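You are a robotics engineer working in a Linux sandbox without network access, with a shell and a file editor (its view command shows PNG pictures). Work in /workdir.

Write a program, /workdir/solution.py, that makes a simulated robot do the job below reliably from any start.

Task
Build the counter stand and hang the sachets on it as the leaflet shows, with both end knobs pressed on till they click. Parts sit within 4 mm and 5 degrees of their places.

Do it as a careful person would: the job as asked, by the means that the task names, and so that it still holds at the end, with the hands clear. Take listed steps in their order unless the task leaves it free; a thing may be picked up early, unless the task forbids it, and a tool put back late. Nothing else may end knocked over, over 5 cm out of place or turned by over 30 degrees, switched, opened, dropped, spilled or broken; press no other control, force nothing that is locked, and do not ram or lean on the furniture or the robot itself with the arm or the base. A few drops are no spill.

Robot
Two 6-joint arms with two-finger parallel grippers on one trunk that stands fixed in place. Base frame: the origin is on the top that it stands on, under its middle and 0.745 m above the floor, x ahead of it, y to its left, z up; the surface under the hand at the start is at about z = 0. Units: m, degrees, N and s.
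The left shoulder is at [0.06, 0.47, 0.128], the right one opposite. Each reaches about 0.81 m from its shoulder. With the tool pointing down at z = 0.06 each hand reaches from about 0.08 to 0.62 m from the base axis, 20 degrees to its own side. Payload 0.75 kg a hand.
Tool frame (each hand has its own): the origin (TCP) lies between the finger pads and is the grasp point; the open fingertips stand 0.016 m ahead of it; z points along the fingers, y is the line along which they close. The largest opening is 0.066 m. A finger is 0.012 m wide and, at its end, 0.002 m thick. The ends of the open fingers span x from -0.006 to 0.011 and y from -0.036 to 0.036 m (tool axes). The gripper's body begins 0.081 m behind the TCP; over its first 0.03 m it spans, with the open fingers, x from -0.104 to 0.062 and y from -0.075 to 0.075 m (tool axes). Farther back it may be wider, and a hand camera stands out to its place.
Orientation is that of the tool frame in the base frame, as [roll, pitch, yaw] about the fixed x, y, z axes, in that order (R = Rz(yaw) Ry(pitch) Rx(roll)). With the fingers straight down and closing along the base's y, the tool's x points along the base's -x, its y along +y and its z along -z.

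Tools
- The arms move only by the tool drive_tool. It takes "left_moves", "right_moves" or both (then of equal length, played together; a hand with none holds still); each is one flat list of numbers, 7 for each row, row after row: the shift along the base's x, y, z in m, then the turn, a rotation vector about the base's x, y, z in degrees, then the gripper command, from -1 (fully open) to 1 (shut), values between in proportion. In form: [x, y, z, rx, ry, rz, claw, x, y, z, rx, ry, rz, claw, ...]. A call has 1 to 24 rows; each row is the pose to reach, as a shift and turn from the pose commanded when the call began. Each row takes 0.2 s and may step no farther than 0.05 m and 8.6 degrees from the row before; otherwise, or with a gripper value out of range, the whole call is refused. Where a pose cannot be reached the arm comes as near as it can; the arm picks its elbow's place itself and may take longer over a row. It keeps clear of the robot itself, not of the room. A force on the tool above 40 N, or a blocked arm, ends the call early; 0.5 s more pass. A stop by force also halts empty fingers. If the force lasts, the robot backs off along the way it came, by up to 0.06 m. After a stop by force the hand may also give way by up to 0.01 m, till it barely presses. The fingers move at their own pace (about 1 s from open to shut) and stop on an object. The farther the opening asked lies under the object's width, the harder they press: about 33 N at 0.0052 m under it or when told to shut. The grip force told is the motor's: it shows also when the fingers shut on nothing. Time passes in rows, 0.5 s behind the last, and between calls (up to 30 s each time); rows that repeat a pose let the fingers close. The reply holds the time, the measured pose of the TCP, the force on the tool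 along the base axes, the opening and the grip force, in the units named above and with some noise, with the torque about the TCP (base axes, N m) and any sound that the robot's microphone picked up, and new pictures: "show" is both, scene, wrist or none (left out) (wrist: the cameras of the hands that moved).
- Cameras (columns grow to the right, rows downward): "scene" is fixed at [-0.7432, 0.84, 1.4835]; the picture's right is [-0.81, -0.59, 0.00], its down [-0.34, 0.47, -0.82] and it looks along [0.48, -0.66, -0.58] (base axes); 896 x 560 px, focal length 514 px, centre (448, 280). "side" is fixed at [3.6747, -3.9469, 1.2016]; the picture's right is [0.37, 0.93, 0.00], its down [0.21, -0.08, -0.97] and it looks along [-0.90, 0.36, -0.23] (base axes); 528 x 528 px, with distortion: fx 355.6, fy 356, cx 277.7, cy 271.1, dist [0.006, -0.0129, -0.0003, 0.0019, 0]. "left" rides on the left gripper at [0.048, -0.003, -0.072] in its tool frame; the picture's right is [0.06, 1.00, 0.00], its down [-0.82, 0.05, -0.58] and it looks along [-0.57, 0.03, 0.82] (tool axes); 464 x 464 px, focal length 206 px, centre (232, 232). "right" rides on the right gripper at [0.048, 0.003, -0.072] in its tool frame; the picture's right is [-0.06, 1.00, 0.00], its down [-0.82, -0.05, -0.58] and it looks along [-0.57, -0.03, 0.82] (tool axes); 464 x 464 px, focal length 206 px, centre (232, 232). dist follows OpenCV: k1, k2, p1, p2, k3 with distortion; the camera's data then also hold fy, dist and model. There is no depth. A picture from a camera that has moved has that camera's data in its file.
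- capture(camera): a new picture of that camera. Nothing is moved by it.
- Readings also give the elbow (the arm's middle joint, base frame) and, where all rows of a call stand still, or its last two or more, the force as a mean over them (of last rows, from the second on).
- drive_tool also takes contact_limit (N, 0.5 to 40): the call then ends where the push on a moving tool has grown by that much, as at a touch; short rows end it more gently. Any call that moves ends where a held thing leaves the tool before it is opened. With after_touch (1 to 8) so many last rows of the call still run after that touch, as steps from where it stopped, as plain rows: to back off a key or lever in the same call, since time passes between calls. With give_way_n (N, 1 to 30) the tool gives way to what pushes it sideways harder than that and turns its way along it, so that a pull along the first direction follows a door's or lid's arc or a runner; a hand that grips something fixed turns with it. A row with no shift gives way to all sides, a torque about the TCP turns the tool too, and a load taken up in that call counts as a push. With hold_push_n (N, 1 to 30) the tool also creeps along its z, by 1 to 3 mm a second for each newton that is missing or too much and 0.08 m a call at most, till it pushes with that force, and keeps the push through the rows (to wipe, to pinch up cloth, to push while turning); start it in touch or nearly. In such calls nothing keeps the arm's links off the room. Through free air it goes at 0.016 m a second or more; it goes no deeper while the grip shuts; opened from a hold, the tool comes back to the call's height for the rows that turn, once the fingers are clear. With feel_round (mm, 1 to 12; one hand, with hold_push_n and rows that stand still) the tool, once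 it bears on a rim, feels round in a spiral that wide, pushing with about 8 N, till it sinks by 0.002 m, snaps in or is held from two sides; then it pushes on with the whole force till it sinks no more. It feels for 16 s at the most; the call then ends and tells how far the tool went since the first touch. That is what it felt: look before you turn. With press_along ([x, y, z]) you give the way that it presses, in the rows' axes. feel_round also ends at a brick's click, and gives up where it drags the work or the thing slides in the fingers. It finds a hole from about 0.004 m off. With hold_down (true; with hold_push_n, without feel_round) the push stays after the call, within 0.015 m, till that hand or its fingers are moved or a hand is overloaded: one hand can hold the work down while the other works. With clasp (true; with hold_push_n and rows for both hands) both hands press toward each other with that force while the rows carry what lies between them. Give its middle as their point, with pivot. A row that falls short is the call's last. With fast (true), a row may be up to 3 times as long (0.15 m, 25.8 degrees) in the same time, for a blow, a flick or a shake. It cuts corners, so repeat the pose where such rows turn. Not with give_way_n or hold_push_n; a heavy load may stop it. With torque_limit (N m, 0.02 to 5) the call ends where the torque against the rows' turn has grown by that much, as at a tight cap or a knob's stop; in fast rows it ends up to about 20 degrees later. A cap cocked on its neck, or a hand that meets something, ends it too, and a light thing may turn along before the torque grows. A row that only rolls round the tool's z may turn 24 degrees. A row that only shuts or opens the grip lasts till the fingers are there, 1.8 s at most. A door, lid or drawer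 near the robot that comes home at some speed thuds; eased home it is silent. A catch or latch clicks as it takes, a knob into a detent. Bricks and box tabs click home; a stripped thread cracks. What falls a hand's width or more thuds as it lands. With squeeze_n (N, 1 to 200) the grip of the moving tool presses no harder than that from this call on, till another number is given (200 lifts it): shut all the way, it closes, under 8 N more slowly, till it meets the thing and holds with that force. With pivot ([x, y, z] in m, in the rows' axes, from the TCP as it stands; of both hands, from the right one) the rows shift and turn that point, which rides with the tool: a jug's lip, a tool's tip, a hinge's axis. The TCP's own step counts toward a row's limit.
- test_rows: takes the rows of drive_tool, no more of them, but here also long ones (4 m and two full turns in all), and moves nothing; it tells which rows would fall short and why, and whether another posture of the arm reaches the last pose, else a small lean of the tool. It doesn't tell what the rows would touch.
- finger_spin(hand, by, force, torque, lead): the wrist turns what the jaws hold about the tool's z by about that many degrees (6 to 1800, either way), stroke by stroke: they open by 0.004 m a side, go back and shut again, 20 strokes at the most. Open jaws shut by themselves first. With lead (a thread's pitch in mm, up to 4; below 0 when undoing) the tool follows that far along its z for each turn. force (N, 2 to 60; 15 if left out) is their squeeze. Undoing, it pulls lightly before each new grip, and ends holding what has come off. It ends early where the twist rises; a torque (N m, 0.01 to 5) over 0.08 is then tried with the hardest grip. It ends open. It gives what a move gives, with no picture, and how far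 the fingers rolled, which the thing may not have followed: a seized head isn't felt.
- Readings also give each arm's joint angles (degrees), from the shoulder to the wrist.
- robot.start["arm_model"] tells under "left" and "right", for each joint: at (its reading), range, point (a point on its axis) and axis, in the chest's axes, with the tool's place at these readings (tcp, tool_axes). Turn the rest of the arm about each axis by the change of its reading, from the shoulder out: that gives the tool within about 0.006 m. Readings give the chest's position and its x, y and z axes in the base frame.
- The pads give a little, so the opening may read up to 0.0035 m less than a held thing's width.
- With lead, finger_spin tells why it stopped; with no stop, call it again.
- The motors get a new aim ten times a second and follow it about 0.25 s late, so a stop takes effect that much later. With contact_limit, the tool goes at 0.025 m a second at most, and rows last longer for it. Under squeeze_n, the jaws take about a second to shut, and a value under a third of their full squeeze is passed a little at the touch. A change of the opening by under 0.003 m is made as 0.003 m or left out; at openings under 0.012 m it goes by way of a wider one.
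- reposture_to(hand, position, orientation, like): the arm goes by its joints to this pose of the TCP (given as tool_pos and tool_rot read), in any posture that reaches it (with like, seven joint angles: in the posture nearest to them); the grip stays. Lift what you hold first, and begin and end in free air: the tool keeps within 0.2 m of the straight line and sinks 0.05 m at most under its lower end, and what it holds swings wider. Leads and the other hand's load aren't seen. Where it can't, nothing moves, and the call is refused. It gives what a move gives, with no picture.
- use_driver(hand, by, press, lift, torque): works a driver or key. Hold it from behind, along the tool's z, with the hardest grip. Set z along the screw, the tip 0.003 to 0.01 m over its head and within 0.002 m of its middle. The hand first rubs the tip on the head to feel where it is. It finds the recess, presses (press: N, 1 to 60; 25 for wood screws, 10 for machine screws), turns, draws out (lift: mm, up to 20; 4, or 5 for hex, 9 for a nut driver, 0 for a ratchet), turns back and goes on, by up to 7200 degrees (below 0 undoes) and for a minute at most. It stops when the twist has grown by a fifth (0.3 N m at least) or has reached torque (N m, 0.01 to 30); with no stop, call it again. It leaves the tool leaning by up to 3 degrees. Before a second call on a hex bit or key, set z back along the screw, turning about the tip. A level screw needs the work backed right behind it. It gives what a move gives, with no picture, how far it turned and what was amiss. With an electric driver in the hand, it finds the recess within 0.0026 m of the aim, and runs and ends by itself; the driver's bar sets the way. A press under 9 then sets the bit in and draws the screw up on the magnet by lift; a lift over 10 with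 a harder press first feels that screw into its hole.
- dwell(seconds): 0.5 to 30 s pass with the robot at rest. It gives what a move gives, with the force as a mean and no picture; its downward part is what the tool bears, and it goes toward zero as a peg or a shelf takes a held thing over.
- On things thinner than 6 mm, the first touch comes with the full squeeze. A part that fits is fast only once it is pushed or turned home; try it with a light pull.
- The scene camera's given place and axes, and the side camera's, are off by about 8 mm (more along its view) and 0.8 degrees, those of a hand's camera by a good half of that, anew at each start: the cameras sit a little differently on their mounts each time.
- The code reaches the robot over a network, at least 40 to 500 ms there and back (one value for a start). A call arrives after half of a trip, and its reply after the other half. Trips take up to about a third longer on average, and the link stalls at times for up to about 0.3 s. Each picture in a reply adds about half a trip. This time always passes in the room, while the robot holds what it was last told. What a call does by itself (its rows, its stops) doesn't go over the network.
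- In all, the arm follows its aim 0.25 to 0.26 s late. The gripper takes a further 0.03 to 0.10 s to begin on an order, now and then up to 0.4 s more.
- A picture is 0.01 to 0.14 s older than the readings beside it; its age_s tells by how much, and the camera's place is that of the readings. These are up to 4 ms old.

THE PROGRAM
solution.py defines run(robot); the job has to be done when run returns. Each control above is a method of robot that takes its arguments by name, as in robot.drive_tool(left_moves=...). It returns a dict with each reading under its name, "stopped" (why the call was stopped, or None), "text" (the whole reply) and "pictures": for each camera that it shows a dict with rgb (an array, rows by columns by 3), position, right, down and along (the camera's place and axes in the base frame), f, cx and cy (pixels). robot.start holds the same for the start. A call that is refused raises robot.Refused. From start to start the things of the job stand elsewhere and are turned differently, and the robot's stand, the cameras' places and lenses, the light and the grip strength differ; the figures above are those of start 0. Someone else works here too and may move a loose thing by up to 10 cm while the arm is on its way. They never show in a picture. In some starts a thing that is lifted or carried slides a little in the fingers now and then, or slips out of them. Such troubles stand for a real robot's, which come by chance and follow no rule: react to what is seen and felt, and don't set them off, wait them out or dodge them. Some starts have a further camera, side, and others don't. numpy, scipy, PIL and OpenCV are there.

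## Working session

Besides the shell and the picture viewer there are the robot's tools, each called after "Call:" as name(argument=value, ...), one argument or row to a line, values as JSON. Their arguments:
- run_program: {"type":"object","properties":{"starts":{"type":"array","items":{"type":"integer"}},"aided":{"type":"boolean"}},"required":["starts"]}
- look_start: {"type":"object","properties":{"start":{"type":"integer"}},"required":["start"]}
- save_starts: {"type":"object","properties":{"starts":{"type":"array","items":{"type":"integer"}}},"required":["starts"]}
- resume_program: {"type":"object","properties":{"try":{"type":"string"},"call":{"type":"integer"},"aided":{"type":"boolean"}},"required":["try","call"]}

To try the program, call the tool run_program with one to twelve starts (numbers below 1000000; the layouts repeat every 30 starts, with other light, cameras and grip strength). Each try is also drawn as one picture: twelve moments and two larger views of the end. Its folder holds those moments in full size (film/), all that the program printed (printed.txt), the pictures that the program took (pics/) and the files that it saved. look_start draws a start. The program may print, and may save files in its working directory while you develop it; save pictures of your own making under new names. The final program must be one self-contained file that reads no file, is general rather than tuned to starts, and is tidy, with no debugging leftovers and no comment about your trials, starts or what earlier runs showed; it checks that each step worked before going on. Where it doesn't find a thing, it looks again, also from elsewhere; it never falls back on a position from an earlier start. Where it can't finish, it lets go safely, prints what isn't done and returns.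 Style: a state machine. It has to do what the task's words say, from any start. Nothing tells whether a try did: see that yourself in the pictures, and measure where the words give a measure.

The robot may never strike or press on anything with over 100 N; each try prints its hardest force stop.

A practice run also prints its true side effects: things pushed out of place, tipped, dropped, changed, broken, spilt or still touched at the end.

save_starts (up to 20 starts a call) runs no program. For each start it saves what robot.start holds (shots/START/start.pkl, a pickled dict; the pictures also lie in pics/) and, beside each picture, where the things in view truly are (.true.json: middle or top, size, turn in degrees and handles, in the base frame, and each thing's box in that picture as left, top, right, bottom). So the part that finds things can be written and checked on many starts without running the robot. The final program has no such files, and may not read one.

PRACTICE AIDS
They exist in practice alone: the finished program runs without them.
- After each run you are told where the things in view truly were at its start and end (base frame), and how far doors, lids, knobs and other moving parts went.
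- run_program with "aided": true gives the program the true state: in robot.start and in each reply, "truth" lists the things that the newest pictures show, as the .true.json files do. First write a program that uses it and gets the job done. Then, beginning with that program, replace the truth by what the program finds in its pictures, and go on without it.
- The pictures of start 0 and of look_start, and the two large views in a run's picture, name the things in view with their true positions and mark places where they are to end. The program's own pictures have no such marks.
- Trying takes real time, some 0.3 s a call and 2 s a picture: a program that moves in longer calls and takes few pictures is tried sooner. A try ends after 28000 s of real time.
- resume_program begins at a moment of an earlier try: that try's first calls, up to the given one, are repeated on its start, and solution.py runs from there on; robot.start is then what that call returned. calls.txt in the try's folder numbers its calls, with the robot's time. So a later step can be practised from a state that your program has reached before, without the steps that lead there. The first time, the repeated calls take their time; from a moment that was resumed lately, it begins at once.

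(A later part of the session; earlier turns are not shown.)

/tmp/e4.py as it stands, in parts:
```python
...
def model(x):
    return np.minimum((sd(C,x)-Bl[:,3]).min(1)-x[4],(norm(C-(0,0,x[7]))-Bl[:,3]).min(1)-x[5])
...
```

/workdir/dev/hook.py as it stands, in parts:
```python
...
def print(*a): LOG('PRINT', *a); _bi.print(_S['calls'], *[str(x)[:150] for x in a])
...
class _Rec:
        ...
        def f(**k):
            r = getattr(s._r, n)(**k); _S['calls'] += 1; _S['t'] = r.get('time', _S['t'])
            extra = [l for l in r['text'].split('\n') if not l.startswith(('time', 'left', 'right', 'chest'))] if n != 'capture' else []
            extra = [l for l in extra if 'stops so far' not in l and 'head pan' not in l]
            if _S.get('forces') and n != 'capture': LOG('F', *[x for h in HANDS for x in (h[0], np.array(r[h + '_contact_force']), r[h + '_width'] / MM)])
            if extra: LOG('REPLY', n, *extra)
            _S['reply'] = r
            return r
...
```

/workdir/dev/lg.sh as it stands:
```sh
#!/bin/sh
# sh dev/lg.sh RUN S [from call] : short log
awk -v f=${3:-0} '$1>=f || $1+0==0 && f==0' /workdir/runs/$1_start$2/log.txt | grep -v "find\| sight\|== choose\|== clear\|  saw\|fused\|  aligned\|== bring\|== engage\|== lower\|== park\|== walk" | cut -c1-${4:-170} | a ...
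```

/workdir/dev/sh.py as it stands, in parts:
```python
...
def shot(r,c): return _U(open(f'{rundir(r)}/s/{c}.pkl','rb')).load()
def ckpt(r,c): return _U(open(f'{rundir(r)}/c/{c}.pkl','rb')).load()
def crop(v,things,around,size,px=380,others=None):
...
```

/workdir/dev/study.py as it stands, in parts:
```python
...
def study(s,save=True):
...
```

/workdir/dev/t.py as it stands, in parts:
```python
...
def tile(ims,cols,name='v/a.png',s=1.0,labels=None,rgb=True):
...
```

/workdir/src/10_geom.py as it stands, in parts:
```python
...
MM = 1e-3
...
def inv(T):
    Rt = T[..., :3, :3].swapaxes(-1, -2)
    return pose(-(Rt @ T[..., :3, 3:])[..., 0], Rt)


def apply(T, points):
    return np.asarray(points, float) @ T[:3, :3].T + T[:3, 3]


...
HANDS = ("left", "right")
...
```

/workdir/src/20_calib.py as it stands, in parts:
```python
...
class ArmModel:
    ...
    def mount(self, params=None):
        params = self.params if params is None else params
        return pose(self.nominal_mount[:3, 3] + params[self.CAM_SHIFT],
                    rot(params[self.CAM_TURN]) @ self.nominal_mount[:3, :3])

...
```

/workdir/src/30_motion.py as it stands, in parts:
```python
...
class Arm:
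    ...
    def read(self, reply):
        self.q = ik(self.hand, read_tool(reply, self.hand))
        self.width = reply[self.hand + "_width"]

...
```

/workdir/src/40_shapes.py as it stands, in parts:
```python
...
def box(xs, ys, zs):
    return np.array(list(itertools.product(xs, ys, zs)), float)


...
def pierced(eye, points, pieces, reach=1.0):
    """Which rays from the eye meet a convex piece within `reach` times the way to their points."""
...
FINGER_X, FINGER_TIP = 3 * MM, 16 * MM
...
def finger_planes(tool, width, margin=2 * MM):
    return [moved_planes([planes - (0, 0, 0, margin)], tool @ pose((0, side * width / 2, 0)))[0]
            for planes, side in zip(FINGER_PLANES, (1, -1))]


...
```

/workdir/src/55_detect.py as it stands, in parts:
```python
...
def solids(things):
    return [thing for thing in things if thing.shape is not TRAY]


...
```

Call:
run_program(
  starts=[0,2,5,12,27,6],
)

```text
start 0: the program ran to its end; ended at 1414 s after 866 calls; force stops 0; side effects: none; picture: runs/026_start0/film.png
truly, at the start (base frame, m): stand foot middle [0.278, -0.026, 0.016], turned 11.0 degrees; post middle [0.183, 0.182, 0.076], turned 104.0 degrees; post middle [0.191, -0.273, 0.076], turned -69.0 degrees; peg rail middle [0.371, 0.25, 0.015], turned -90.0 degrees; hazelnut sachet middle [0.281, 0.214, 0.053], turned -90.0 degrees; pistachio sachet middle [0.164, -0.225, 0.05], turned -8.0 degrees; chickpea sachet middle [0.249, 0.355, 0.053], turned 115.0 degrees; raisin sachet middle [0.21, -0.184, 0.011], turned -113.0 degrees; post middle [0.25, 0.156, 0.076], turned 87.0 degrees; post middle [0.19, -0.358, 0.076], turned 8.0 degrees; peg rail middle [0.37, -0.36, 0.015], turned -90.0 degrees; raisin sachet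 middle [0.281, 0.286, 0.053], turned -90.0 degrees; chickpea sachet middle [0.281, -0.396, 0.053], turned -90.0 degrees; pistachio sachet middle [0.28, -0.274, 0.053], turned 86.0 degrees; hazelnut sachet middle [0.186, 0.042, 0.014], turned -21.0 degrees; header sign middle [0.533, -0.302, 0.007], turned -82.0 degrees
truly, at the end (base frame, m): stand foot middle [0.245, -0.08, 0.016], turned -90.0 degrees; post middle [0.28, 0.035, 0.082], turned 112.0 degrees; post middle [0.281, -0.195, 0.082], turned -82.0 degrees; peg rail middle [0.257, -0.08, 0.126], turned -90.0 degrees; hazelnut sachet middle [0.248, 0.013, 0.09], turned -88.0 degrees; pistachio sachet middle [0.249, -0.049, 0.09], turned -90.0 degrees; chickpea sachet middle [0.247, -0.048, 0.207], turned 90.0 degrees; raisin sachet middle [0.25, -0.173, 0.09], turned 90.0 degrees; post middle [0.28, 0.036, 0.199], turned 89.0 degrees; post middle [0.281, -0.195, 0.199], turned 19.0 degrees; peg rail middle [0.257, -0.079, 0.243], turned -90.0 degrees; raisin sachet middle [0.247, 0.014, 0.207], turned -89.0 degrees; chickpea sachet middle [0.249, -0.111, 0.09], turned -91.0 degrees; pistachio sachet middle [0.249, -0.11, 0.207], turned -86.0 degrees; hazelnut sachet middle [0.25, -0.172, 0.207], turned 90.0 degrees; header sign middle [0.281, -0.08, 0.279], turned 90.0 degrees
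163 Trouble: the red rail does not sit in the hand as it should
347 Trouble: the move was stopped: stopped in row 5 (left hand): the held thing left the tool; the commanded pose is now the measured one
662 The orange sachet is not in its place any more.
866 The stand is built.

start 2: the program ran to its end; ended at 1511 s after 877 calls; force stops 0; side effects: none; picture: runs/026_start2/film.png
truly, at the start (base frame, m): stand foot middle [0.314, -0.135, 0.016], turned -12.0 degrees; post middle [0.233, 0.074, 0.076], turned -33.0 degrees; post middle [0.259, -0.264, 0.076], turned -115.0 degrees; peg rail middle [0.42, 0.2, 0.015], turned -90.0 degrees; hazelnut sachet middle [0.331, 0.164, 0.053], turned -90.0 degrees; pistachio sachet middle [0.328, -0.349, 0.053], turned -89.0 degrees; chickpea sachet middle [0.335, 0.409, 0.009], turned -180.0 degrees; raisin sachet middle [0.271, -0.404, 0.053], turned -20.0 degrees; post middle [0.261, 0.18, 0.076], turned -90.0 degrees; post middle [0.279, -0.332, 0.076], turned 0.0 degrees; peg rail middle [0.417, -0.384, 0.015], turned -89.0 degrees; raisin sachet middle [0.331, 0.236, 0.053], turned -90.0 degrees; chickpea sachet middle [0.328, -0.421, 0.053], turned -89.0 degrees; pistachio sachet middle [0.327, -0.277, 0.053], turned -89.0 degrees; hazelnut sachet middle [0.316, 0.063, 0.053], turned 130.0 degrees; header sign middle [0.549, -0.287, 0.031], turned -70.0 degrees
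truly, at the end (base frame, m): stand foot middle [0.219, -0.093, 0.016], turned -93.0 degrees; post middle [0.259, 0.02, 0.082], turned -36.0 degrees; post middle [0.247, -0.21, 0.082], turned -104.0 degrees; peg rail middle [0.23, -0.093, 0.126], turned -93.0 degrees; hazelnut sachet middle [0.227, 0.0, 0.09], turned -93.0 degrees; pistachio sachet middle [0.22, -0.124, 0.207], turned -97.0 degrees; chickpea sachet middle [0.224, -0.062, 0.207], turned -93.0 degrees; raisin sachet middle [0.218, -0.185, 0.09], turned 87.0 degrees; post middle [0.259, 0.02, 0.199], turned -90.0 degrees; post middle [0.247, -0.209, 0.199], turned 38.0 degrees; peg rail middle [0.23, -0.093, 0.243], turned -93.0 degrees; raisin sachet middle [0.227, 0.0, 0.207], turned -90.0 degrees; chickpea sachet middle [0.221, -0.123, 0.09], turned -94.0 degrees; pistachio sachet middle [0.221, -0.061, 0.09], turned -95.0 degrees; hazelnut sachet middle [0.218, -0.186, 0.207], turned 86.0 degrees; header sign middle [0.253, -0.094, 0.279], turned -93.0 degrees
380 Trouble: the blue sachet does not go home
408 Trouble: the blue sachet does not go home
459 Trouble: the purple sachet is not where it was
877 The stand is built.

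start 5: the program ran to its end; ended at 1504 s after 826 calls; force stops 0; side effects: none; picture: runs/026_start5/film.png
truly, at the start (base frame, m): stand foot middle [0.373, -0.052, 0.016], turned 81.0 degrees; post middle [0.251, 0.134, 0.076], turned 139.0 degrees; post middle [0.264, -0.307, 0.076], turned 72.0 degrees; peg rail middle [0.421, 0.25, 0.015], turned -90.0 degrees; hazelnut sachet middle [0.484, 0.324, 0.053], turned 90.0 degrees; pistachio sachet middle [0.273, -0.235, 0.053], turned 94.0 degrees; chickpea sachet middle [0.244, 0.389, 0.053], turned 28.0 degrees; raisin sachet middle [0.378, -0.48, 0.02], turned -69.0 degrees; post middle [0.285, 0.191, 0.076], turned -49.0 degrees; post middle [0.326, -0.44, 0.023], turned -83.0 degrees; peg rail middle [0.42, -0.36, 0.015], turned -90.0 degrees; raisin sachet middle [0.331, 0.286, 0.053], turned -90.0 degrees; chickpea sachet middle [0.212, -0.394, 0.05], turned 176.0 degrees; pistachio sachet middle [0.283, -0.389, 0.053], turned -130.0 degrees; hazelnut sachet middle [0.331, 0.142, 0.053], turned -90.0 degrees; header sign middle [0.488, -0.36, 0.039], turned -90.0 degrees
truly, at the end (base frame, m): stand foot middle [0.279, -0.074, 0.016], turned -87.0 degrees; post middle [0.308, 0.043, 0.082], turned 138.0 degrees; post middle [0.319, -0.186, 0.082], turned 83.0 degrees; peg rail middle [0.291, -0.073, 0.126], turned -87.0 degrees; hazelnut sachet middle [0.279, 0.02, 0.09], turned 93.0 degrees; pistachio sachet middle [0.28, -0.042, 0.09], turned 91.0 degrees; chickpea sachet middle [0.282, -0.041, 0.207], turned -86.0 degrees; raisin sachet middle [0.287, -0.166, 0.09], turned -88.0 degrees; post middle [0.309, 0.043, 0.199], turned -50.0 degrees; post middle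 [0.319, -0.187, 0.199], turned -75.0 degrees; peg rail middle [0.291, -0.072, 0.243], turned -87.0 degrees; raisin sachet middle [0.28, 0.021, 0.207], turned -84.0 degrees; chickpea sachet middle [0.284, -0.104, 0.09], turned -87.0 degrees; pistachio sachet middle [0.282, -0.103, 0.207], turned -89.0 degrees; hazelnut sachet middle [0.287, -0.165, 0.207], turned -89.0 degrees; header sign middle [0.313, -0.072, 0.279], turned -87.0 degrees
37 Trouble: the move was stopped: stopped in row 15 (right hand): the held thing left the tool; the commanded pose is now the measured one
101 Trouble: the move was stopped: stopped in row 14 (left hand): the held thing left the tool; the commanded pose is now the measured one
102 Trouble: a move of the left hand is out of reach
462 Trouble: the right hand does not get to the chrome post
471 Trouble: the right hand does not get to the chrome post
826 The stand is built.

start 12: the program ran to its end; ended at 996 s after 474 calls; force stops 0; side effects: none; picture: runs/026_start12/film.png
truly, at the start (base frame, m): stand foot middle [0.27, -0.079, 0.016], turned 23.0 degrees; post middle [0.185, 0.13, 0.076], turned -162.0 degrees; post middle [0.183, -0.229, 0.076], turned 29.0 degrees; peg rail middle [0.375, 0.232, 0.015], turned -95.0 degrees; hazelnut sachet middle [0.281, 0.214, 0.053], turned -90.0 degrees; pistachio sachet middle [0.281, -0.324, 0.053], turned -90.0 degrees; chickpea sachet middle [0.252, 0.376, 0.053], turned -147.0 degrees; raisin sachet middle [0.281, -0.468, 0.053], turned -90.0 degrees; post middle [0.236, 0.017, 0.017], turned 176.0 degrees; post middle [0.111, -0.348, 0.015], turned 81.0 degrees; peg rail middle [0.37, -0.36, 0.015], turned -90.0 degrees; raisin sachet middle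 [0.281, 0.286, 0.053], turned -90.0 degrees; chickpea sachet middle [0.204, -0.485, 0.053], turned 49.0 degrees; pistachio sachet middle [0.183, -0.285, 0.053], turned -1.0 degrees; hazelnut sachet middle [0.281, 0.142, 0.053], turned -90.0 degrees; header sign middle [0.438, -0.36, 0.039], turned -90.0 degrees
truly, at the end (base frame, m): stand foot middle [0.253, -0.082, 0.016], turned -89.0 degrees; post middle [0.287, 0.033, 0.082], turned -158.0 degrees; post middle [0.29, -0.197, 0.082], turned 20.0 degrees; peg rail middle [0.265, -0.082, 0.126], turned -89.0 degrees; hazelnut sachet middle [0.255, 0.011, 0.09], turned -89.0 degrees; pistachio sachet middle [0.28, -0.325, 0.053], turned -90.0 degrees; chickpea sachet middle [0.252, 0.376, 0.053], turned -147.0 degrees; raisin sachet middle [0.259, -0.175, 0.09], turned -90.0 degrees; post middle [-0.011, 0.123, 0.015], turned -111.0 degrees; post middle [0.287, 0.033, 0.199], turned -16.0 degrees; peg rail middle [0.37, -0.361, 0.015], turned -90.0 degrees; raisin sachet middle [0.281, 0.286, 0.053], turned -90.0 degrees; chickpea sachet middle [0.258, -0.113, 0.09], turned 90.0 degrees; pistachio sachet middle [0.257, -0.051, 0.09], turned 91.0 degrees; hazelnut sachet middle [0.281, 0.142, 0.053], turned -90.0 degrees; header sign middle [0.437, -0.361, 0.039], turned -90.0 degrees
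145 Trouble: the red rail is not where it was
159 Trouble: the red rail is not where it was
340 Trouble: the move was stopped: stopped in row 6 (left hand): the held thing left the tool; the commanded pose is now the measured one
474 Not done: step 5, chrome post; step 6, red rail; step 7, purple sachet; step 7, blue sachet; step 7, green sachet; step 7, orange sachet; step 8, yell

start 27: the program ran to its end; ended at 1975 s after 1173 calls; force stops 0; side effects: none; picture: runs/026_start27/film.png
truly, at the start (base frame, m): stand foot middle [0.352, 0.017, 0.016], turned -23.0 degrees; post middle [0.272, 0.219, 0.076], turned 153.0 degrees; post middle [0.153, -0.169, 0.015], turned -92.0 degrees; peg rail middle [0.412, 0.419, 0.015], turned -86.0 degrees; hazelnut sachet middle [0.369, 0.221, 0.053], turned -88.0 degrees; pistachio sachet middle [0.331, -0.224, 0.053], turned -90.0 degrees; chickpea sachet middle [0.429, 0.254, 0.053], turned -25.0 degrees; raisin sachet middle [0.29, -0.306, 0.053], turned 69.0 degrees; post middle [0.261, 0.33, 0.076], turned -90.0 degrees; post middle [0.261, -0.24, 0.076], turned -90.0 degrees; peg rail middle [0.42, -0.26, 0.015], turned -90.0 degrees; raisin sachet middle [0.226, 0.569, 0.009], turned 4.0 degrees; chickpea sachet middle [0.271, -0.379, 0.053], turned 69.0 degrees; pistachio sachet middle [0.331, -0.152, 0.053], turned -90.0 degrees; hazelnut sachet middle [0.322, 0.561, 0.009], turned -179.0 degrees; header sign middle [0.488, -0.26, 0.039], turned -90.0 degrees
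truly, at the end (base frame, m): stand foot middle [0.238, 0.053, 0.016], turned -92.0 degrees; post middle [0.277, 0.166, 0.082], turned 145.0 degrees; post middle [0.27, -0.063, 0.082], turned 101.0 degrees; peg rail middle [0.25, 0.052, 0.126], turned -92.0 degrees; hazelnut sachet middle [0.246, 0.145, 0.09], turned -92.0 degrees; pistachio sachet middle [0.243, 0.021, 0.207], turned -91.0 degrees; chickpea sachet middle [0.243, 0.083, 0.207], turned -92.0 degrees; raisin sachet middle [0.24, -0.041, 0.09], turned 90.0 degrees; post middle [0.277, 0.166, 0.199], turned -120.0 degrees; post middle [0.27, -0.063, 0.199], turned -71.0 degrees; peg rail middle [0.25, 0.052, 0.243], turned -92.0 degrees; raisin sachet middle [0.244, 0.145, 0.207], turned -92.0 degrees; chickpea sachet middle [0.241, 0.021, 0.09], turned -93.0 degrees; pistachio sachet middle [0.243, 0.083, 0.09], turned -92.0 degrees; hazelnut sachet middle [0.238, -0.041, 0.207], turned 88.0 degrees; header sign middle [0.274, 0.051, 0.279], turned -92.0 degrees
278 Trouble: the blue sachet does not go on
333 Trouble: the blue sachet does not go home
373 Trouble: the blue sachet is not seen in the hand
410 Trouble: the blue sachet does not sit in its place
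537 The green sachet is not in its place any more.
571 The green sachet is not in its place any more.
811 Trouble: the green sachet does not sit in its place
923 The blue sachet is not in its place any more.
1129 Trouble: the knob does not click
1173 The stand is built.

start 6: the program ran to its end; ended at 1860 s after 880 calls; force stops 0; side effects: none; picture: runs/026_start6/film.png
truly, at the start (base frame, m): stand foot middle [0.388, -0.093, 0.016], turned 11.0 degrees; post middle [0.261, 0.11, 0.076], turned -90.0 degrees; post middle [0.245, -0.278, 0.076], turned -81.0 degrees; peg rail middle [0.421, 0.2, 0.015], turned -90.0 degrees; hazelnut sachet middle [0.33, 0.197, 0.053], turned 172.0 degrees; pistachio sachet middle [0.238, -0.329, 0.053], turned 152.0 degrees; chickpea sachet middle [0.349, 0.269, 0.053], turned -60.0 degrees; raisin sachet middle [0.282, -0.507, 0.053], turned -75.0 degrees; post middle [0.278, 0.334, 0.076], turned 107.0 degrees; post middle [0.272, -0.393, 0.076], turned -3.0 degrees; peg rail middle [0.422, -0.385, 0.015], turned -91.0 degrees; raisin sachet middle [0.234, 0.07, 0.053], turned -4.0 degrees; chickpea sachet middle [0.333, -0.42, 0.053], turned -91.0 degrees; pistachio sachet middle [0.334, -0.276, 0.053], turned -91.0 degrees; hazelnut sachet middle [0.331, 0.092, 0.053], turned -90.0 degrees; header sign middle [0.49, -0.386, 0.039], turned -91.0 degrees
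truly, at the end (base frame, m): stand foot middle [0.216, -0.096, 0.016], turned -91.0 degrees; post middle [0.254, 0.018, 0.082], turned -106.0 degrees; post middle [0.249, -0.212, 0.082], turned -71.0 degrees; peg rail middle [0.229, -0.096, 0.126], turned -91.0 degrees; hazelnut sachet middle [0.238, -0.004, 0.09], turned 90.0 degrees; pistachio sachet middle [0.221, -0.127, 0.207], turned -93.0 degrees; chickpea sachet middle [0.221, -0.065, 0.207], turned -98.0 degrees; raisin sachet middle [0.217, -0.189, 0.09], turned 91.0 degrees; post middle [0.254, 0.018, 0.199], turned 76.0 degrees; post middle [0.249, -0.211, 0.199], turned 49.0 degrees; peg rail middle [0.229, -0.096, 0.243], turned -91.0 degrees; raisin sachet middle [0.222, -0.003, 0.207], turned 88.0 degrees; chickpea sachet middle [0.22, -0.127, 0.09], turned 90.0 degrees; pistachio sachet middle [0.219, -0.065, 0.09], turned -89.0 degrees; hazelnut sachet middle [0.22, -0.003, 0.09], turned -90.0 degrees; header sign middle [0.48, -0.409, 0.039], turned -85.0 degrees
341 Trouble: the blue sachet is not where it was
419 The orange sachet is not in its place any more.
464 Trouble: the orange sachet does not sit in its place
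466 Trouble: the orange sachet is not where it was
747 Trouble: the green sachet does not sit in its place
777 Trouble: no way was found to do step 7, orange sachet
880 Not done: step 7, orange sachet; step 8, yellow header; step 9, gold knob; step 9, gold knob
```

```bash
cd /workdir
sh dev/lg.sh 026 6 215 | awk '$1<480' | cut -c1-330 | head -70; cat dev/sh.py
```

```text
 219 grip 29.40 30.00 [0.3 -0.2 0.8]; p [-0.1 -0.7 -2.4 0.3 -0.7 -4.8] 0.71; p [-0.7 -0.7 -2.1 -0.2 -0.7 -3.3] 0.33; p [-1.0 0.1 -0.8 -1.2 0.1 0.4] 0.30; p [-0.5 -0.8 0.1 -1.0 -0.8 0.1] 0.01; 244 entry [-0.9 -0.4 2.8 -0.8 -0.4 7.2] 1.09; p [-1.1 0.6 -0.4 -2.0 0.6 -0.6] 0.10; p [-0.8 0.2 -0.3 -1.0 0.2 -1.0] 0.34; p [1.6 -0.4 -3.5
268 554 == release
270 560 == check 272 left [1.4 0.1 0.3 0.7 0.1 0.4] 0.28;
272 560 == pick left orange sachet step 4, orange sachet lean 0 cost 0.94 281 grip 1.60 3.00 [-0.3 0.2 -0.5]; p [-1.8 0.6 -0.7] 0.31; 298 entry [0.6 -1.5 -0.1] 0.42; 301 home [1.3 -1.7 0.9] 0.02; 304 home [-0.7 -1.3 1.7] 0.04;
304 619 == release
306 624 == check 308 left [-1.4 -0.4 1.3] 1.72;
308 624 == pick right green sachet step 4, green sachet lean 0 cost 1.06 315 grip 1.60 3.00 [0.1 -0.3 0.0]; p [-0.0 0.5 -0.7] 0.33; 332 entry [-0.4 0.8 -0.2] 0.25; 335 home [-0.1 1.6 0.1] 0.23;
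335 675 == release
337 681 == check 339 left [0.8 0.0 0.4] 0.48;
339 681 == pick right blue sachet step 4, blue sachet lean 0 cost 1.06
341 687 PRINT Trouble: the blue sachet is not where it was
341 687 == recover
341 687 == search
350 714 == pick right blue sachet step 4, blue sachet lean 0 cost 1.06 357 grip 1.60 3.00 [-0.3 0.6 0.1]; p [0.1 -0.2 -0.2] 0.35; 372 entry [0.7 -0.9 -0.1] 0.08; 375 home [-0.9 -0.5 1.9] 0.69;
375 770 == release
377 775 == check 379 left [-1.7 -0.0 1.0] 0.95;
379 775 == pick right purple sachet step 4, purple sachet lean 0 cost 0.95 387 grip 1.60 3.00 [-0.2 -0.0 0.1]; p [0.5 -0.4 -0.3] 0.30; 405 entry [-0.8 -0.5 -0.8] 0.05; 408 home [1.5 0.1 0.6] 0.37; 411 home [1.0 0.4 0.3] 0.25;
411 839 == release
413 844 == check 415 left [1.1 0.3 0.7] 3.30;
415 844 == inspect
419 852 inspect step 4, orange sachet True [-0.5 -0.4 2.5] 4.41
419 852 PRINT The orange sachet is not in its place any more.
419 852 inspect step 4, green sachet True [1.7 -0.7 1.4] 3.42
422 859 inspect step 4, blue sachet True [-1.1 -1.3 2.4] 2.00
422 859 inspect step 4, purple sachet True [1.1 -0.3 0.7] 3.54
422 859 == pick left orange sachet step 4, orange sachet lean 0 cost 1.05 430 grip 1.60 3.00 [0.3 -0.3 0.2]; p [0.4 0.2 1.7] 0.53; p [-0.3 0.7 1.7] 0.39; p [-0.3 0.7 -1.3] 0.09; 452 entry [-0.6 0.5 -0.3] 0.25; 455 home [3.2 0.9 0.3] 0.19; 458 home [-0.3 1.4 1.8] 0.32;
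458 919 == release
460 924 == check 462 left [0.0 -0.3 2.3] 4.42;
464 924 PRINT Trouble: the orange sachet does not sit in its place
464 924 == recover
464 924 == pick left orange sachet step 4, orange sachet lean 0 cost 1.97
466 930 PRINT Trouble: the orange sachet is not where it was
466 930 == recover
466 930 == search
477 963 == search
# python dev/sh.py RUN CALL... [-z half-size] [-n no overlay]: overlay shots -> v/a.png
exec(open('/workdir/dev/u.py').read())
class _U(pickle.Unpickler):
    def persistent_load(s,p):
        if p[0]=='shape': return globals()[p[1].upper()]
        return globals()[p[1]] if p[0]=='cls' else None
def rundir(r):
    if '_start' not in r: r=r.replace('_','_start')
    return glob.glob('/workdir/runs/*'+r)[-1]
def shot(r,c): return _U(open(f'{rundir(r)}/s/{c}.pkl','rb')).load()
def ckpt(r,c): return _U(open(f'{rundir(r)}/c/{c}.pkl','rb')).load()
def crop(v,things,around,size,px=380,others=None):
    c,z=v.project(np.array(around)); r=min(size*v.f/max(z,.03),232) if size else 232
    c=np.clip(c,r,463-r); s=px/(2*r); M=np.array([[s,0,px/2-s*c[0]],[0,s,px/2-s*c[1]]])
    im=cv2.warpAffine(np.uint8(255*np.clip(v.rgb*v.gain/255,0,1)**.75),M,(px,px),flags=cv2.INTER_CUBIC)
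    for t in things:
        o=outline(t,t.T,v,in_front(v,t,t.T,things if others is None else others),400)
        if o is None: continue
        for p in v.project(o[0])[0]@M[:,:2].T+M[:,2]: cv2.circle(im,tuple(np.int32(np.round(p*8))),5,(0,255,255),-1,cv2.LINE_AA,3)
    return im
if __name__=='__main__' and sys.argv[0].endswith('sh.py'):
    A=sys.argv[1:]; size=None; plain='-n' in A; A=[a for a in A if a!='-n']
    if '-z' in A: i=A.index('-z'); size=float(A[i+1]); del A[i:i+2]
    ims=[];lab=[]
    for a in A:
        if '_' in a: r=a; continue
        D=shot(r,a)
        for v in D['views']: ims.append(crop(v,[] if plain else [t for t in solids(D['things']) if not t.lost],D['target'],size)); lab.append(a+v.hand[0])
    tile(ims,min(4,len(ims)),labels=lab)
```

```bash
cd /workdir && grep -E "^(41[5-9]|42[0-2]|46[0-9]|47[0-9]|48[0-9]|49[0-9]) " runs/026_start6/log.txt | grep -v "  saw\|aligned" | cut -c1-150 | head -70; python dev/sh.py 026_6 419 464 466 341 -z 0.09
```

```text
415 844 left [1.1 0.3 0.7] 3.30
415 844 == choose
415 844 == inspect
419 852 inspect step 4, orange sachet True [-0.5 -0.4 2.5] 4.41
419 852 PRINT The orange sachet is not in its place any more.
419 852 inspect step 4, green sachet True [1.7 -0.7 1.4] 3.42
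422 859 inspect step 4, blue sachet True [-1.1 -1.3 2.4] 2.00
422 859 inspect step 4, purple sachet True [1.1 -0.3 0.7] 3.54
422 859 == choose
422 859 == pick left orange sachet step 4, orange sachet lean 0 cost 1.05
460 924 == check
462 924 left [0.0 -0.3 2.3] 4.42
464 924 PRINT Trouble: the orange sachet does not sit in its place
464 924 == recover
464 924 == choose
464 924 == pick left orange sachet step 4, orange sachet lean 0 cost 1.97
466 930 sight orange sachet 0.66 59 0.00 [-1.0 1.3 -0.1] 2.77
466 930 PRINT Trouble: the orange sachet is not where it was
466 930 == recover
466 930 == choose
466 930 == search
477 963 sight orange sachet 0.52 79 0.93 [0.6 -0.7 -1.3] 3.87
477 963 sight purple sachet 0.62 152 0.58 [-0.6 0.5 0.8] 1.64
477 963 find orange sachet 0.16 [232.5 26.7 59.9] 5.04
477 963 sight orange sachet 0.50 59 0.00 [-1.8 -1.1 0.0] 1.14
477 963 == choose
477 963 == search
```

View /workdir/v/a.png

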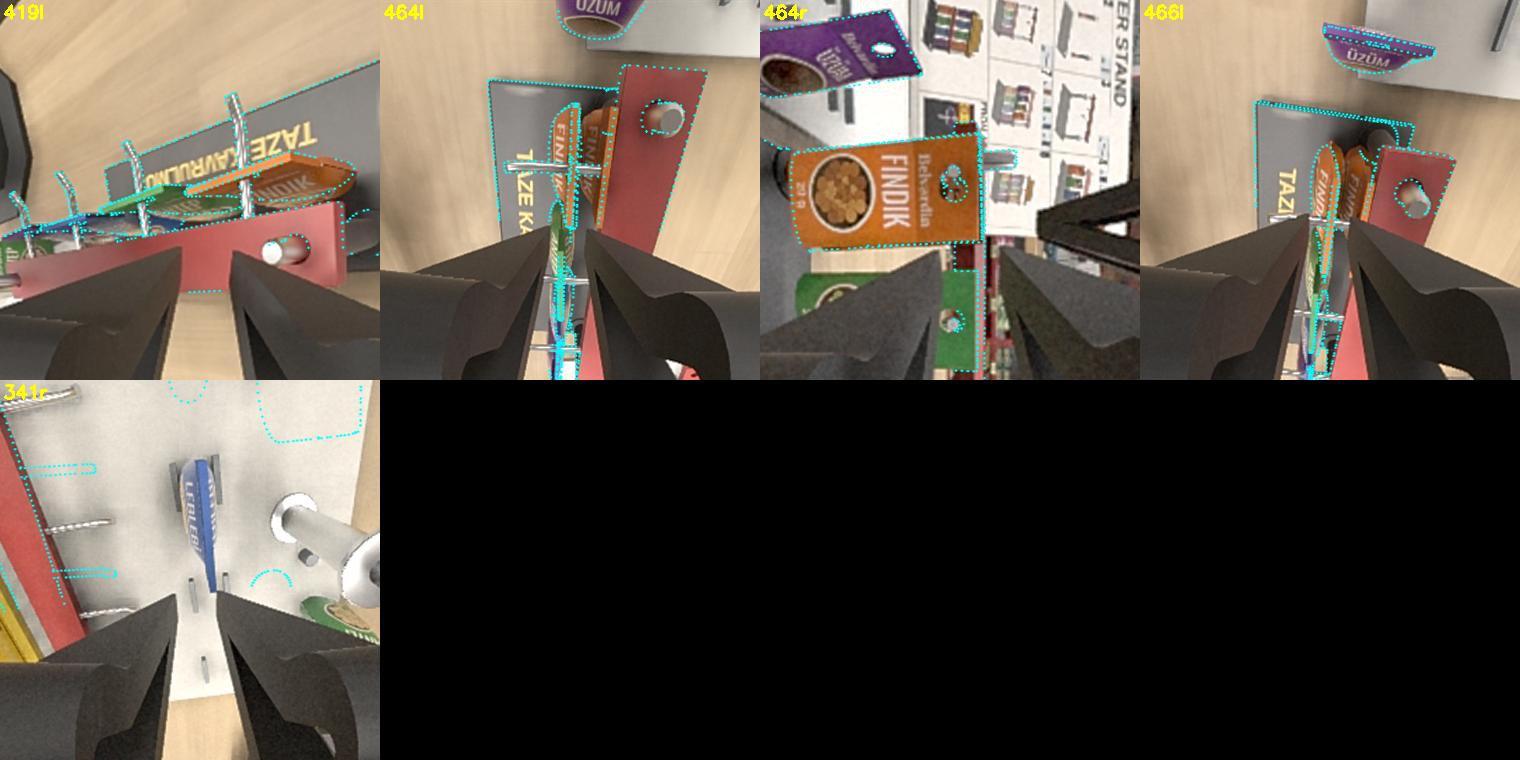

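```bash
cd /workdir && grep -E "^(341|350) " runs/026_start6/log.txt | grep -v "  saw\|aligned" | cut -c1-120; sh dev/lg.sh 026 27 240 | awk '$1<600' | cut -c1-520
```

```text
341 687 sight blue sachet 0.17 61 0.25 [-7.9 4.1 0.1] 0.78
341 687 PRINT Trouble: the blue sachet is not where it was
341 687 == recover
341 687 == choose
341 687 == search
350 714 sight red rail 0.12 217 0.91 [-6.4 -0.3 0.0] 0.53
350 714 sight yellow header 0.49 111 0.86 [-12.6 -0.8 0.8] 0.61
350 714 sight green sachet 0.04 265 0.02 [-3.1 -0.5 0.6] 1.44
350 714 sight purple sachet 0.06 146 0.04 [-1.6 -1.4 3.3] 1.65
350 714 sight chrome post 0.04 167 0.92 [1.0 -1.1 -0.4] 2.08
350 714 sight gold knob 0.00 29 0.00 [-0.0 0.1 -0.0] 1.78
350 714 find red rail 0.56 [421.3 -417.0 17.1] 0.83
350 714 find yellow header 0.74 [488.7 -410.4 42.0] 0.26
350 714 find green sachet 0.59 [233.3 -373.8 52.4] 0.04
350 714 find blue sachet 0.54 [333.8 -458.3 53.2] 0.67
350 714 find purple sachet 0.33 [290.0 -545.3 54.4] 2.83
350 714 find chrome post 0.42 [271.4 -445.1 75.6] 0.84
350 714 find gold knob 0.40 [342.4 -558.4 18.5] 5.41
350 714 == choose
350 714 == pick right blue sachet step 4, blue sachet lean 0 cost 1.06
278 504 PRINT Trouble: the blue sachet does not go on
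278 504 == recover p [0.1 0.1 -0.3] 0.25; 291 entry [5.9 1.5 -1.8] 0.58; p [-1.2 1.3 -2.3] 0.40; p [-0.6 1.2 0.3] 0.27; 303 entry [6.9 0.6 -1.0] 0.66; p [2.0 0.4 -1.9] 0.50; p [-0.6 1.0 -0.8] 0.26; 315 entry [4.0 1.2 -0.9] 0.29; p [-0.6 0.7 -0.6] 0.40; 324 entry [2.7 0.5 0.7] 0.74; 327 home [20.2 -4.4 6.1] 0.86; 330 home [20.4 -4.3 5.5] 0.12; 333 home [20.3 -4.8 5.2] 0.86;
333 568 PRINT Trouble: the blue sachet does not go home
333 568 == recover
341 589 parked at [116.6 30.0 0.6]
344 593 == pick left blue sachet step 4, blue sachet lean 0 cost 0.87 351 grip 1.50 3.00 [-0.4 -0.0 0.9]; p [-0.1 -0.7 0.5] 0.11; 366 entry [1.7 -1.4 -0.4] 0.26;
373 635 PRINT Trouble: the blue sachet is not seen in the hand
373 635 == recover p [-0.3 -0.3 0.7] 0.38; 390 entry [4.2 3.1 1.5] 0.87; p [-0.6 0.6 -0.3] 0.07; 399 entry [3.2 -1.0 1.3] 0.43; 404 home [-1.0 -1.4 2.2] 1.53;
404 682 == release
406 687 == check 408 left [-3.8 -0.3 -0.3] 1.72;
410 687 PRINT Trouble: the blue sachet does not sit in its place
410 687 == recover
410 687 == pick left blue sachet step 4, blue sachet lean 0 cost 4.18 420 grip 1.50 3.00 [-1.2 -0.8 0.9]; p [-1.8 -2.5 1.7] 0.35; p [-0.7 -0.0 -0.6] 0.57; 438 entry [-1.2 1.1 0.5] 1.25; 441 home [-2.1 -1.5 -0.8] 0.72; 444 home [-2.2 -0.0 -1.3] 0.14; 447 home [0.9 -0.6 -1.1] 0.41;
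447 751 == release
449 756 == check 451 left [0.1 -0.1 -0.1] 1.54;
451 756 == pick right purple sachet step 4, purple sachet lean 0 cost 0.81 458 grip 1.50 3.00 [0.8 -0.2 0.1]; p [0.4 -0.3 1.9] 0.11; p [-0.2 -0.1 -0.4] 0.26; 477 entry [0.0 0.6 -0.6] 0.31; 480 home [-0.4 0.3 -1.0] 0.32;
480 805 == release
482 810 == check 484 left [-0.5 0.3 -0.0] 2.64;
484 810 == pick left orange sachet [96.0 140.0] lean 55 cost 3.36 494 grip 41.20 44.00 [-0.2 0.1 0.8];
502 857 parked at [97.4 139.0 -2.2]
505 862 == pick left orange sachet step 4, orange sachet lean 0 cost 0.98 512 grip 1.50 3.00 [-0.3 -0.7 0.5]; p [-0.0 -0.3 0.1] 0.22; 527 entry [0.3 -0.5 0.6] 0.16; 530 home [-0.6 0.1 0.1] 0.22;
530 904 == release
532 909 == check 534 left [-1.2 -0.4 0.5] 0.98;
534 909 == inspect
537 915 inspect step 4, orange sachet True [-1.4 0.8 0.6] 1.51
537 915 inspect step 4, green sachet True [-0.2 -2.3 -0.2] 13.60
537 915 PRINT The green sachet is not in its place any more.
541 923 inspect step 4, blue sachet True [0.6 -0.0 0.9] 1.62
541 923 inspect step 4, purple sachet True [0.9 0.2 -1.0] 2.40
541 923 == pick left green sachet step 4, green sachet lean 0 cost 1.23 547 grip 1.50 3.00 [0.5 0.5 0.7]; p [-0.2 -1.2 -0.8] 0.16; 561 entry [-0.3 -0.2 -0.2] 0.20; 564 home [0.2 -1.0 0.1] 0.45;
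564 958 == release
566 963 == check 568 left [-0.3 1.4 0.6] 3.27;
568 963 == inspect
571 968 inspect step 4, orange sachet True [-0.8 1.0 0.6] 1.60
571 968 inspect step 4, green sachet True [0.2 3.0 0.6] 5.16
571 968 PRINT The green sachet is not in its place any more.
574 973 inspect step 4, blue sachet True [0.9 -0.5 1.4] 1.31
574 973 inspect step 4, purple sachet True [0.6 -0.4 0.1] 2.52
574 973 == pick right green sachet step 4, green sachet lean 12 cost 1.99 584 grip 1.50 3.00 [-0.2 0.8 1.8]; p [-0.7 0.6 -0.1] 0.28; 599 entry [-0.1 -0.2 -1.6] 0.64; 602 home [0.2 0.4 0.6] 0.57;
```

```bash
cd /workdir && sh dev/lg.sh 026 27 180 | awk '$1<278' | cut -c1-900 | tail -4; ls runs/026_start27/s | sort -n | awk '$1+0>278 && $1+0<335' | tr '\n' ' '; python dev/sh.py 026_27 288 291 321 327 -z 0.055
```

```text
 183 grip 1.50 3.00 [0.5 0.1 -0.0]; p [-1.7 0.4 -0.1] 0.51; 199 entry [0.9 0.7 0.6] 0.32; 202 home [0.1 -0.3 -0.9] 0.34;
202 412 == release
204 418 == check 206 left [-1.6 -1.2 0.4] 3.76;
206 418 == pick right blue sachet step 4, blue sachet lean 0 cost 1.06 212 grip 1.50 3.00 [0.2 0.7 -0.6]; p [-0.6 1.5 0.1] 0.09; 227 entry [9.5 -1.8 2.8] 0.34; p [0.9 0.6 -0.3] 0.12; 236 entry [9.6 -2.0 2.7] 0.43; p [2.4 0.2 -1.4] 0.01; 245 entry [9.8 -3.1 1.3] 0.51; p [-1.0 -0.0 1.9] 0.61; p [0.0 0.1 -0.3] 0.12; 257 entry [3.6 2.1 1.9] 0.34; p [1.6 -0.3 0.2] 0.19; 266 entry [10.5 -4.7 2.7] 0.18; p [-1.4 0.5 0.6] 0.32; 275 entry [3.8 2.5 -0.5] 0.05;
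279.pkl 283.pkl 285.pkl 288.pkl 291.pkl 294.pkl 297.pkl 300.pkl 303.pkl 306.pkl 309.pkl 312.pkl 315.pkl 318.pkl 321.pkl 324.pkl 327.pkl 330.pkl 333.pkl 
```

View /workdir/v/a.png

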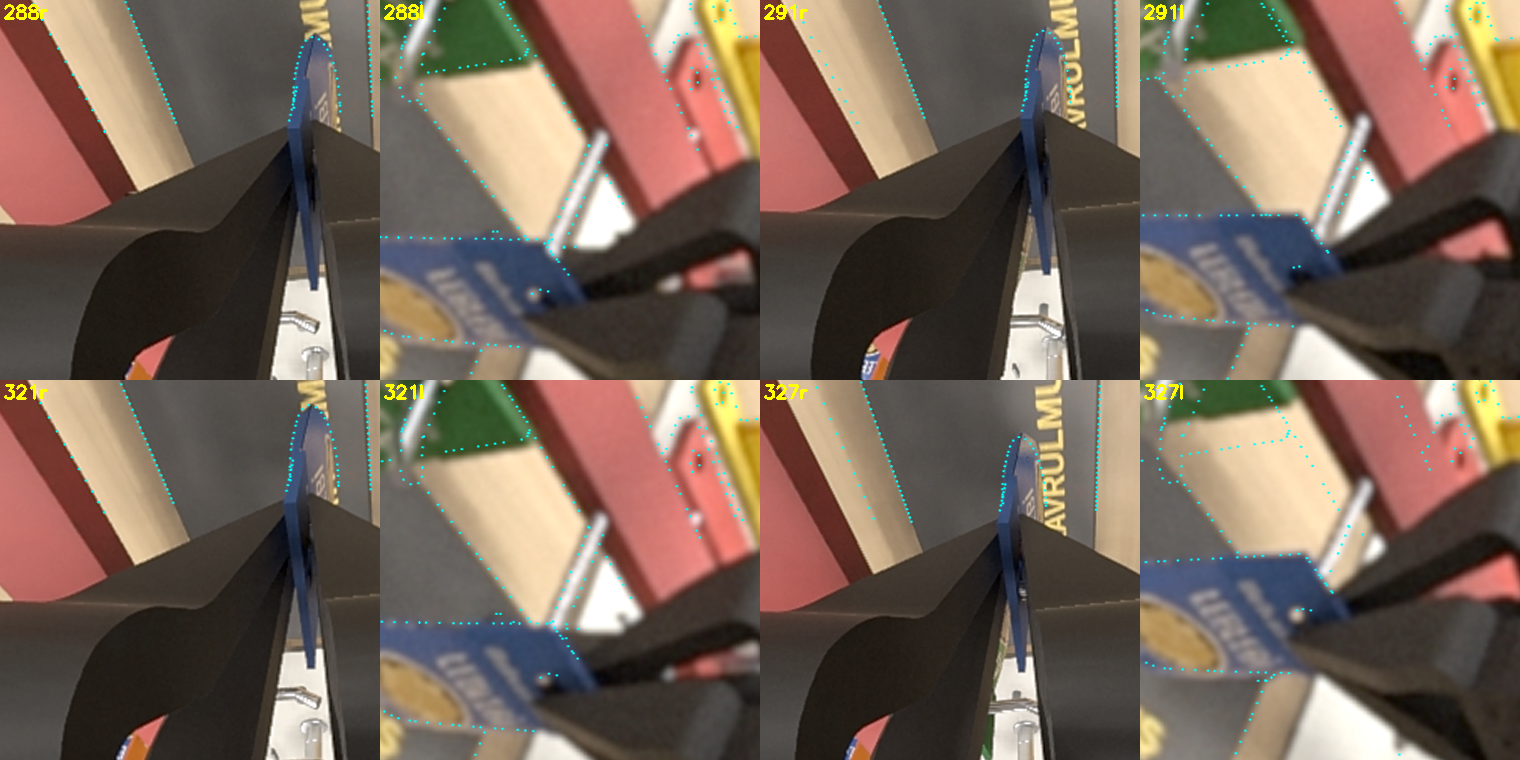

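```bash
cd /workdir && ls runs/026_start27/s | sort -n | awk '$1+0>205 && $1+0<240' | tr '\n' ' '; grep -E "^(20[6-9]|21[0-9]|22[0-7]) " runs/026_start27/log.txt | grep -v "worth" | cut -c1-190 | head -40; python - <<'P'
exec(open('/workdir/dev/sh.py').read().split("if __name__")[0])
ims=[];lab=[]
for c in (208,210,215,221,224):
    try: D=shot('026_27',c)
    except Exception: continue
    for v in D['views']:
        th=[t for t in solids(D['things']) if not t.lost]; t=D['carry'].thing
        ims.append(crop(v,th,apply(t.T,(0,0,.065)),.045)); lab.append(str(c)+v.hand[0])
    g=D['grips'][D['carry'].hand]
    if g[1]: print(c,'tip in sachet',np.round(apply(inv(g[0]),(FINGER_X,0,FINGER_TIP))/MM,1))
tile(ims,4,labels=lab)
P
```

```text
206.pkl 208.pkl 210.pkl 214.pkl 219.pkl 221.pkl 224.pkl 227.pkl 230.pkl 233.pkl 236.pkl 239.pkl 206 418   saw r stand 0.87 36 [-0.4 0.1 -1.9] 0.17
206 418   saw l stand 0.56 132 [0.9 -0.2 -2.2] 1.94
206 418   saw r red rail 0.74 46 [-1.4 -0.9 0.6] 1.56
206 418   saw l red rail 0.66 69 [-1.0 0.2 -0.8] 1.90
206 418   saw r green sachet 0.42 55 [2.6 -0.4 -0.0] 1.54
206 418   saw l green sachet 0.57 58 [2.9 -1.5 0.7] 3.10
206 418   saw l green sachet 0.69 58 [-1.0 1.9 1.7] 1.59
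206 418   saw r green sachet 0.45 45 [0.7 3.2 0.6] 1.52
206 418   saw l red rail 0.67 69 [-1.2 0.3 -0.6] 2.16
206 418   saw r red rail 0.72 48 [-1.4 -0.9 0.7] 2.82
206 418   saw l stand 0.54 133 [0.3 -0.1 -1.1] 2.89
206 418   saw r stand 0.89 39 [0.7 -1.1 0.8] 1.23
206 418   aligned stand [0.4 -0.3 0.0] right [0.3 -0.6 0.8] left [-0.2 0.5 -0.2] red rail [-2.0 0.0 -0.2] green sachet [-0.2 1.0 1.1]
206 418 left [-1.6 -1.2 0.4] 3.76
206 418 == choose
206 418 == pick right blue sachet step 4, blue sachet lean 0 cost 1.06
208 424 sight blue sachet 0.65 20 0.62 [2.1 6.9 0.1] 0.31
210 427 sight blue sachet 0.47 27 0.71 [0.7 -1.8 -0.0] 0.66
212 431 grip 1.50 3.00 [0.2 0.7 -0.6]
214 433 sight blue sachet 0.24 13 0.42 [0.2 -0.2 -0.0] 0.06
214 433 == bring
219 445   saw r stand 0.80 81 [-0.3 1.8 -1.2] 1.05
219 445   saw l stand 0.89 28 [-0.1 2.1 -1.1] 0.91
219 445   saw r red rail 0.70 18 [0.3 -0.2 -0.7] 1.70
219 445   saw l red rail 0.90 26 [0.7 0.6 -0.9] 0.53
219 445   saw l blue sachet 0.52 46 [-1.5 -4.2 1.0] 2.84
219 445   saw r blue sachet 0.32 19 [-0.2 -5.2 0.8] 1.14
219 445   saw r blue sachet 0.41 16 [1.1 -2.5 -0.7] 1.66
219 445   saw l blue sachet 0.53 46 [-1.1 -5.1 0.8] 1.53
219 445   saw l red rail 0.88 26 [0.0 0.8 -0.6] 0.98
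219 445   saw r red rail 0.64 19 [1.5 -0.4 -1.7] 1.91
219 445   saw l stand 0.87 28 [-0.2 0.7 -0.8] 0.65
219 445   saw r stand 0.79 80 [0.3 1.6 -1.1] 1.63
219 445   aligned stand [0.1 1.4 0.0] right [0.3 0.0 -0.9] left [-0.2 0.8 -0.7] red rail [0.5 -1.7 -0.1] blue sachet [-0.2 -5.3 0.6]
221 445   saw r stand 0.81 83 [0.1 0.3 -1.1] 0.59
221 445   saw l stand 0.92 27 [-0.3 0.7 -0.9] 0.83
221 445   saw r red rail 0.67 18 [0.0 0.1 -0.8] 0.72
221 445   saw l red rail 0.89 27 [0.1 0.8 -0.8] 0.57
221 445   saw l blue sachet 0.53 45 [-0.5 0.4 -0.3] 0.97
221 445   saw r blue sachet 0.35 19 [-0.0 -0.5 -0.3] 0.38
221 tip in sachet [-0.  -9.  66.3]
224 tip in sachet [ 0.  -8.9 66.4]
```

View /workdir/v/a.png

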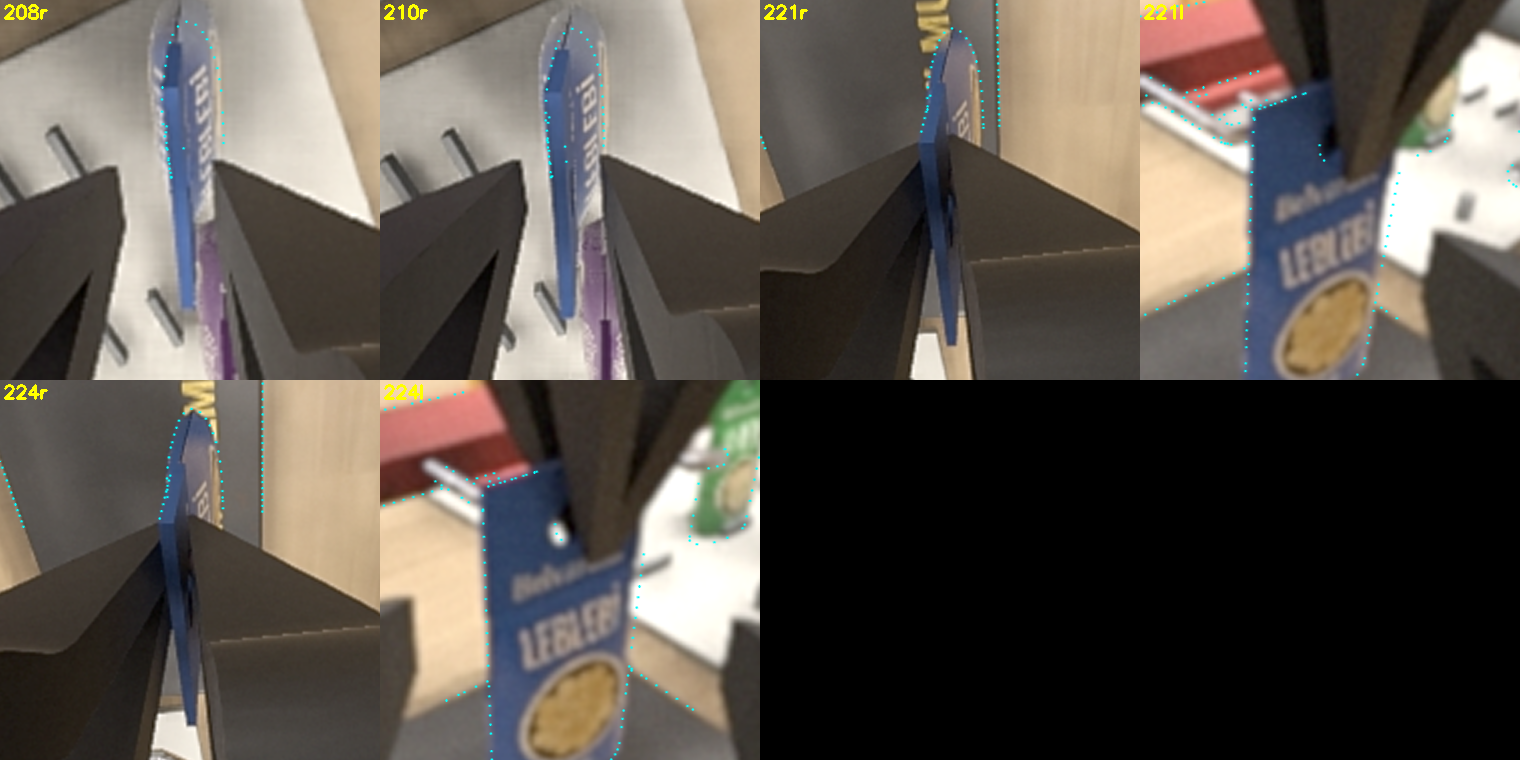

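```bash
cd /workdir && python - <<'P'
exec(open('/workdir/dev/sh.py').read().split("if __name__")[0])
D=shot('026_27',208); v=D['views'][0]; t=D['carry'].thing; T=D['carry'].stance
print('width',v.width,'cam',v.model.mount()[:3,3]/MM, 'shift',(inv(T)@t.T)[:3,3]/MM)
P=apply(T,box([-1.5,1.5],np.linspace(-24,24,7),[90])*MM)
print(np.round(apply(inv(v.tool),P)/MM,1))
for m in (2,1,0,-1): print(m,pierced(v.eye,P,finger_planes(v.tool,v.width,m*MM)).astype(int))
print(pierced(v.eye,P,v.screens).astype(int))
import glob
print([(r[5:],np.round(ckpt(r[5:],sorted(int(f.split('/')[-1][:-4]) for f in glob.glob(r+'/c/*.pkl'))[0])[0].arms[h].model.mount()[:3,3]/MM,1).tolist()) for r in glob.glob('runs/026*') for h in HANDS])
P
```

```text
width 0.0136 cam [ 44.377   8.759 -66.364] shift [-0.057  6.653 -0.039]
[[ 10.9   0.9  41.9]
 [  2.9   0.9  41.9]
 [ -5.1   0.9  41.9]
 [-13.1   0.9  41.9]
 [-21.1   0.9  41.9]
 [-29.1   0.9  41.9]
 [-37.1   0.9  41.9]
 [ 10.9  -2.1  41.9]
 [  2.9  -2.1  41.9]
 [ -5.1  -2.1  41.9]
 [-13.1  -2.1  41.9]
 [-21.1  -2.1  41.9]
 [-29.1  -2.1  41.9]
 [-37.1  -2.1  41.9]]
2 [0 0 1 1 1 1 1 0 0 0 1 1 1 1]
1 [0 0 0 1 1 1 1 0 0 0 1 1 1 1]
0 [0 0 0 0 1 1 1 0 0 0 0 0 1 1]
-1 [0 0 0 0 0 0 0 0 0 0 0 0 0 0]
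[0 0 0 0 0 0 0 0 0 0 0 0 0 0]
[('026_start0', [43.1, -6.1, -71.2]), ('026_start0', [41.8, 6.4, -67.2]), ('026_start6', [45.0, -3.9, -72.7]), ('026_start6', [48.4, -1.6, -76.1]), ('026_start12', [43.6, -6.8, -74.6]), ('026_start12', [46.4, 5.8, -69.6]), ('026_start2', [41.3, -5.4, -73.2]), ('026_start2', [47.6, 2.9, -75.3]), ('026_start5', [46.2, -4.9, -78.1]), ('026_start5', [49.7, 4.4, -72.6]), ('026_start27', [42.6, -1.4, -75.0]), ('026_start27', [44.4, 8.8, -66.4])]
```

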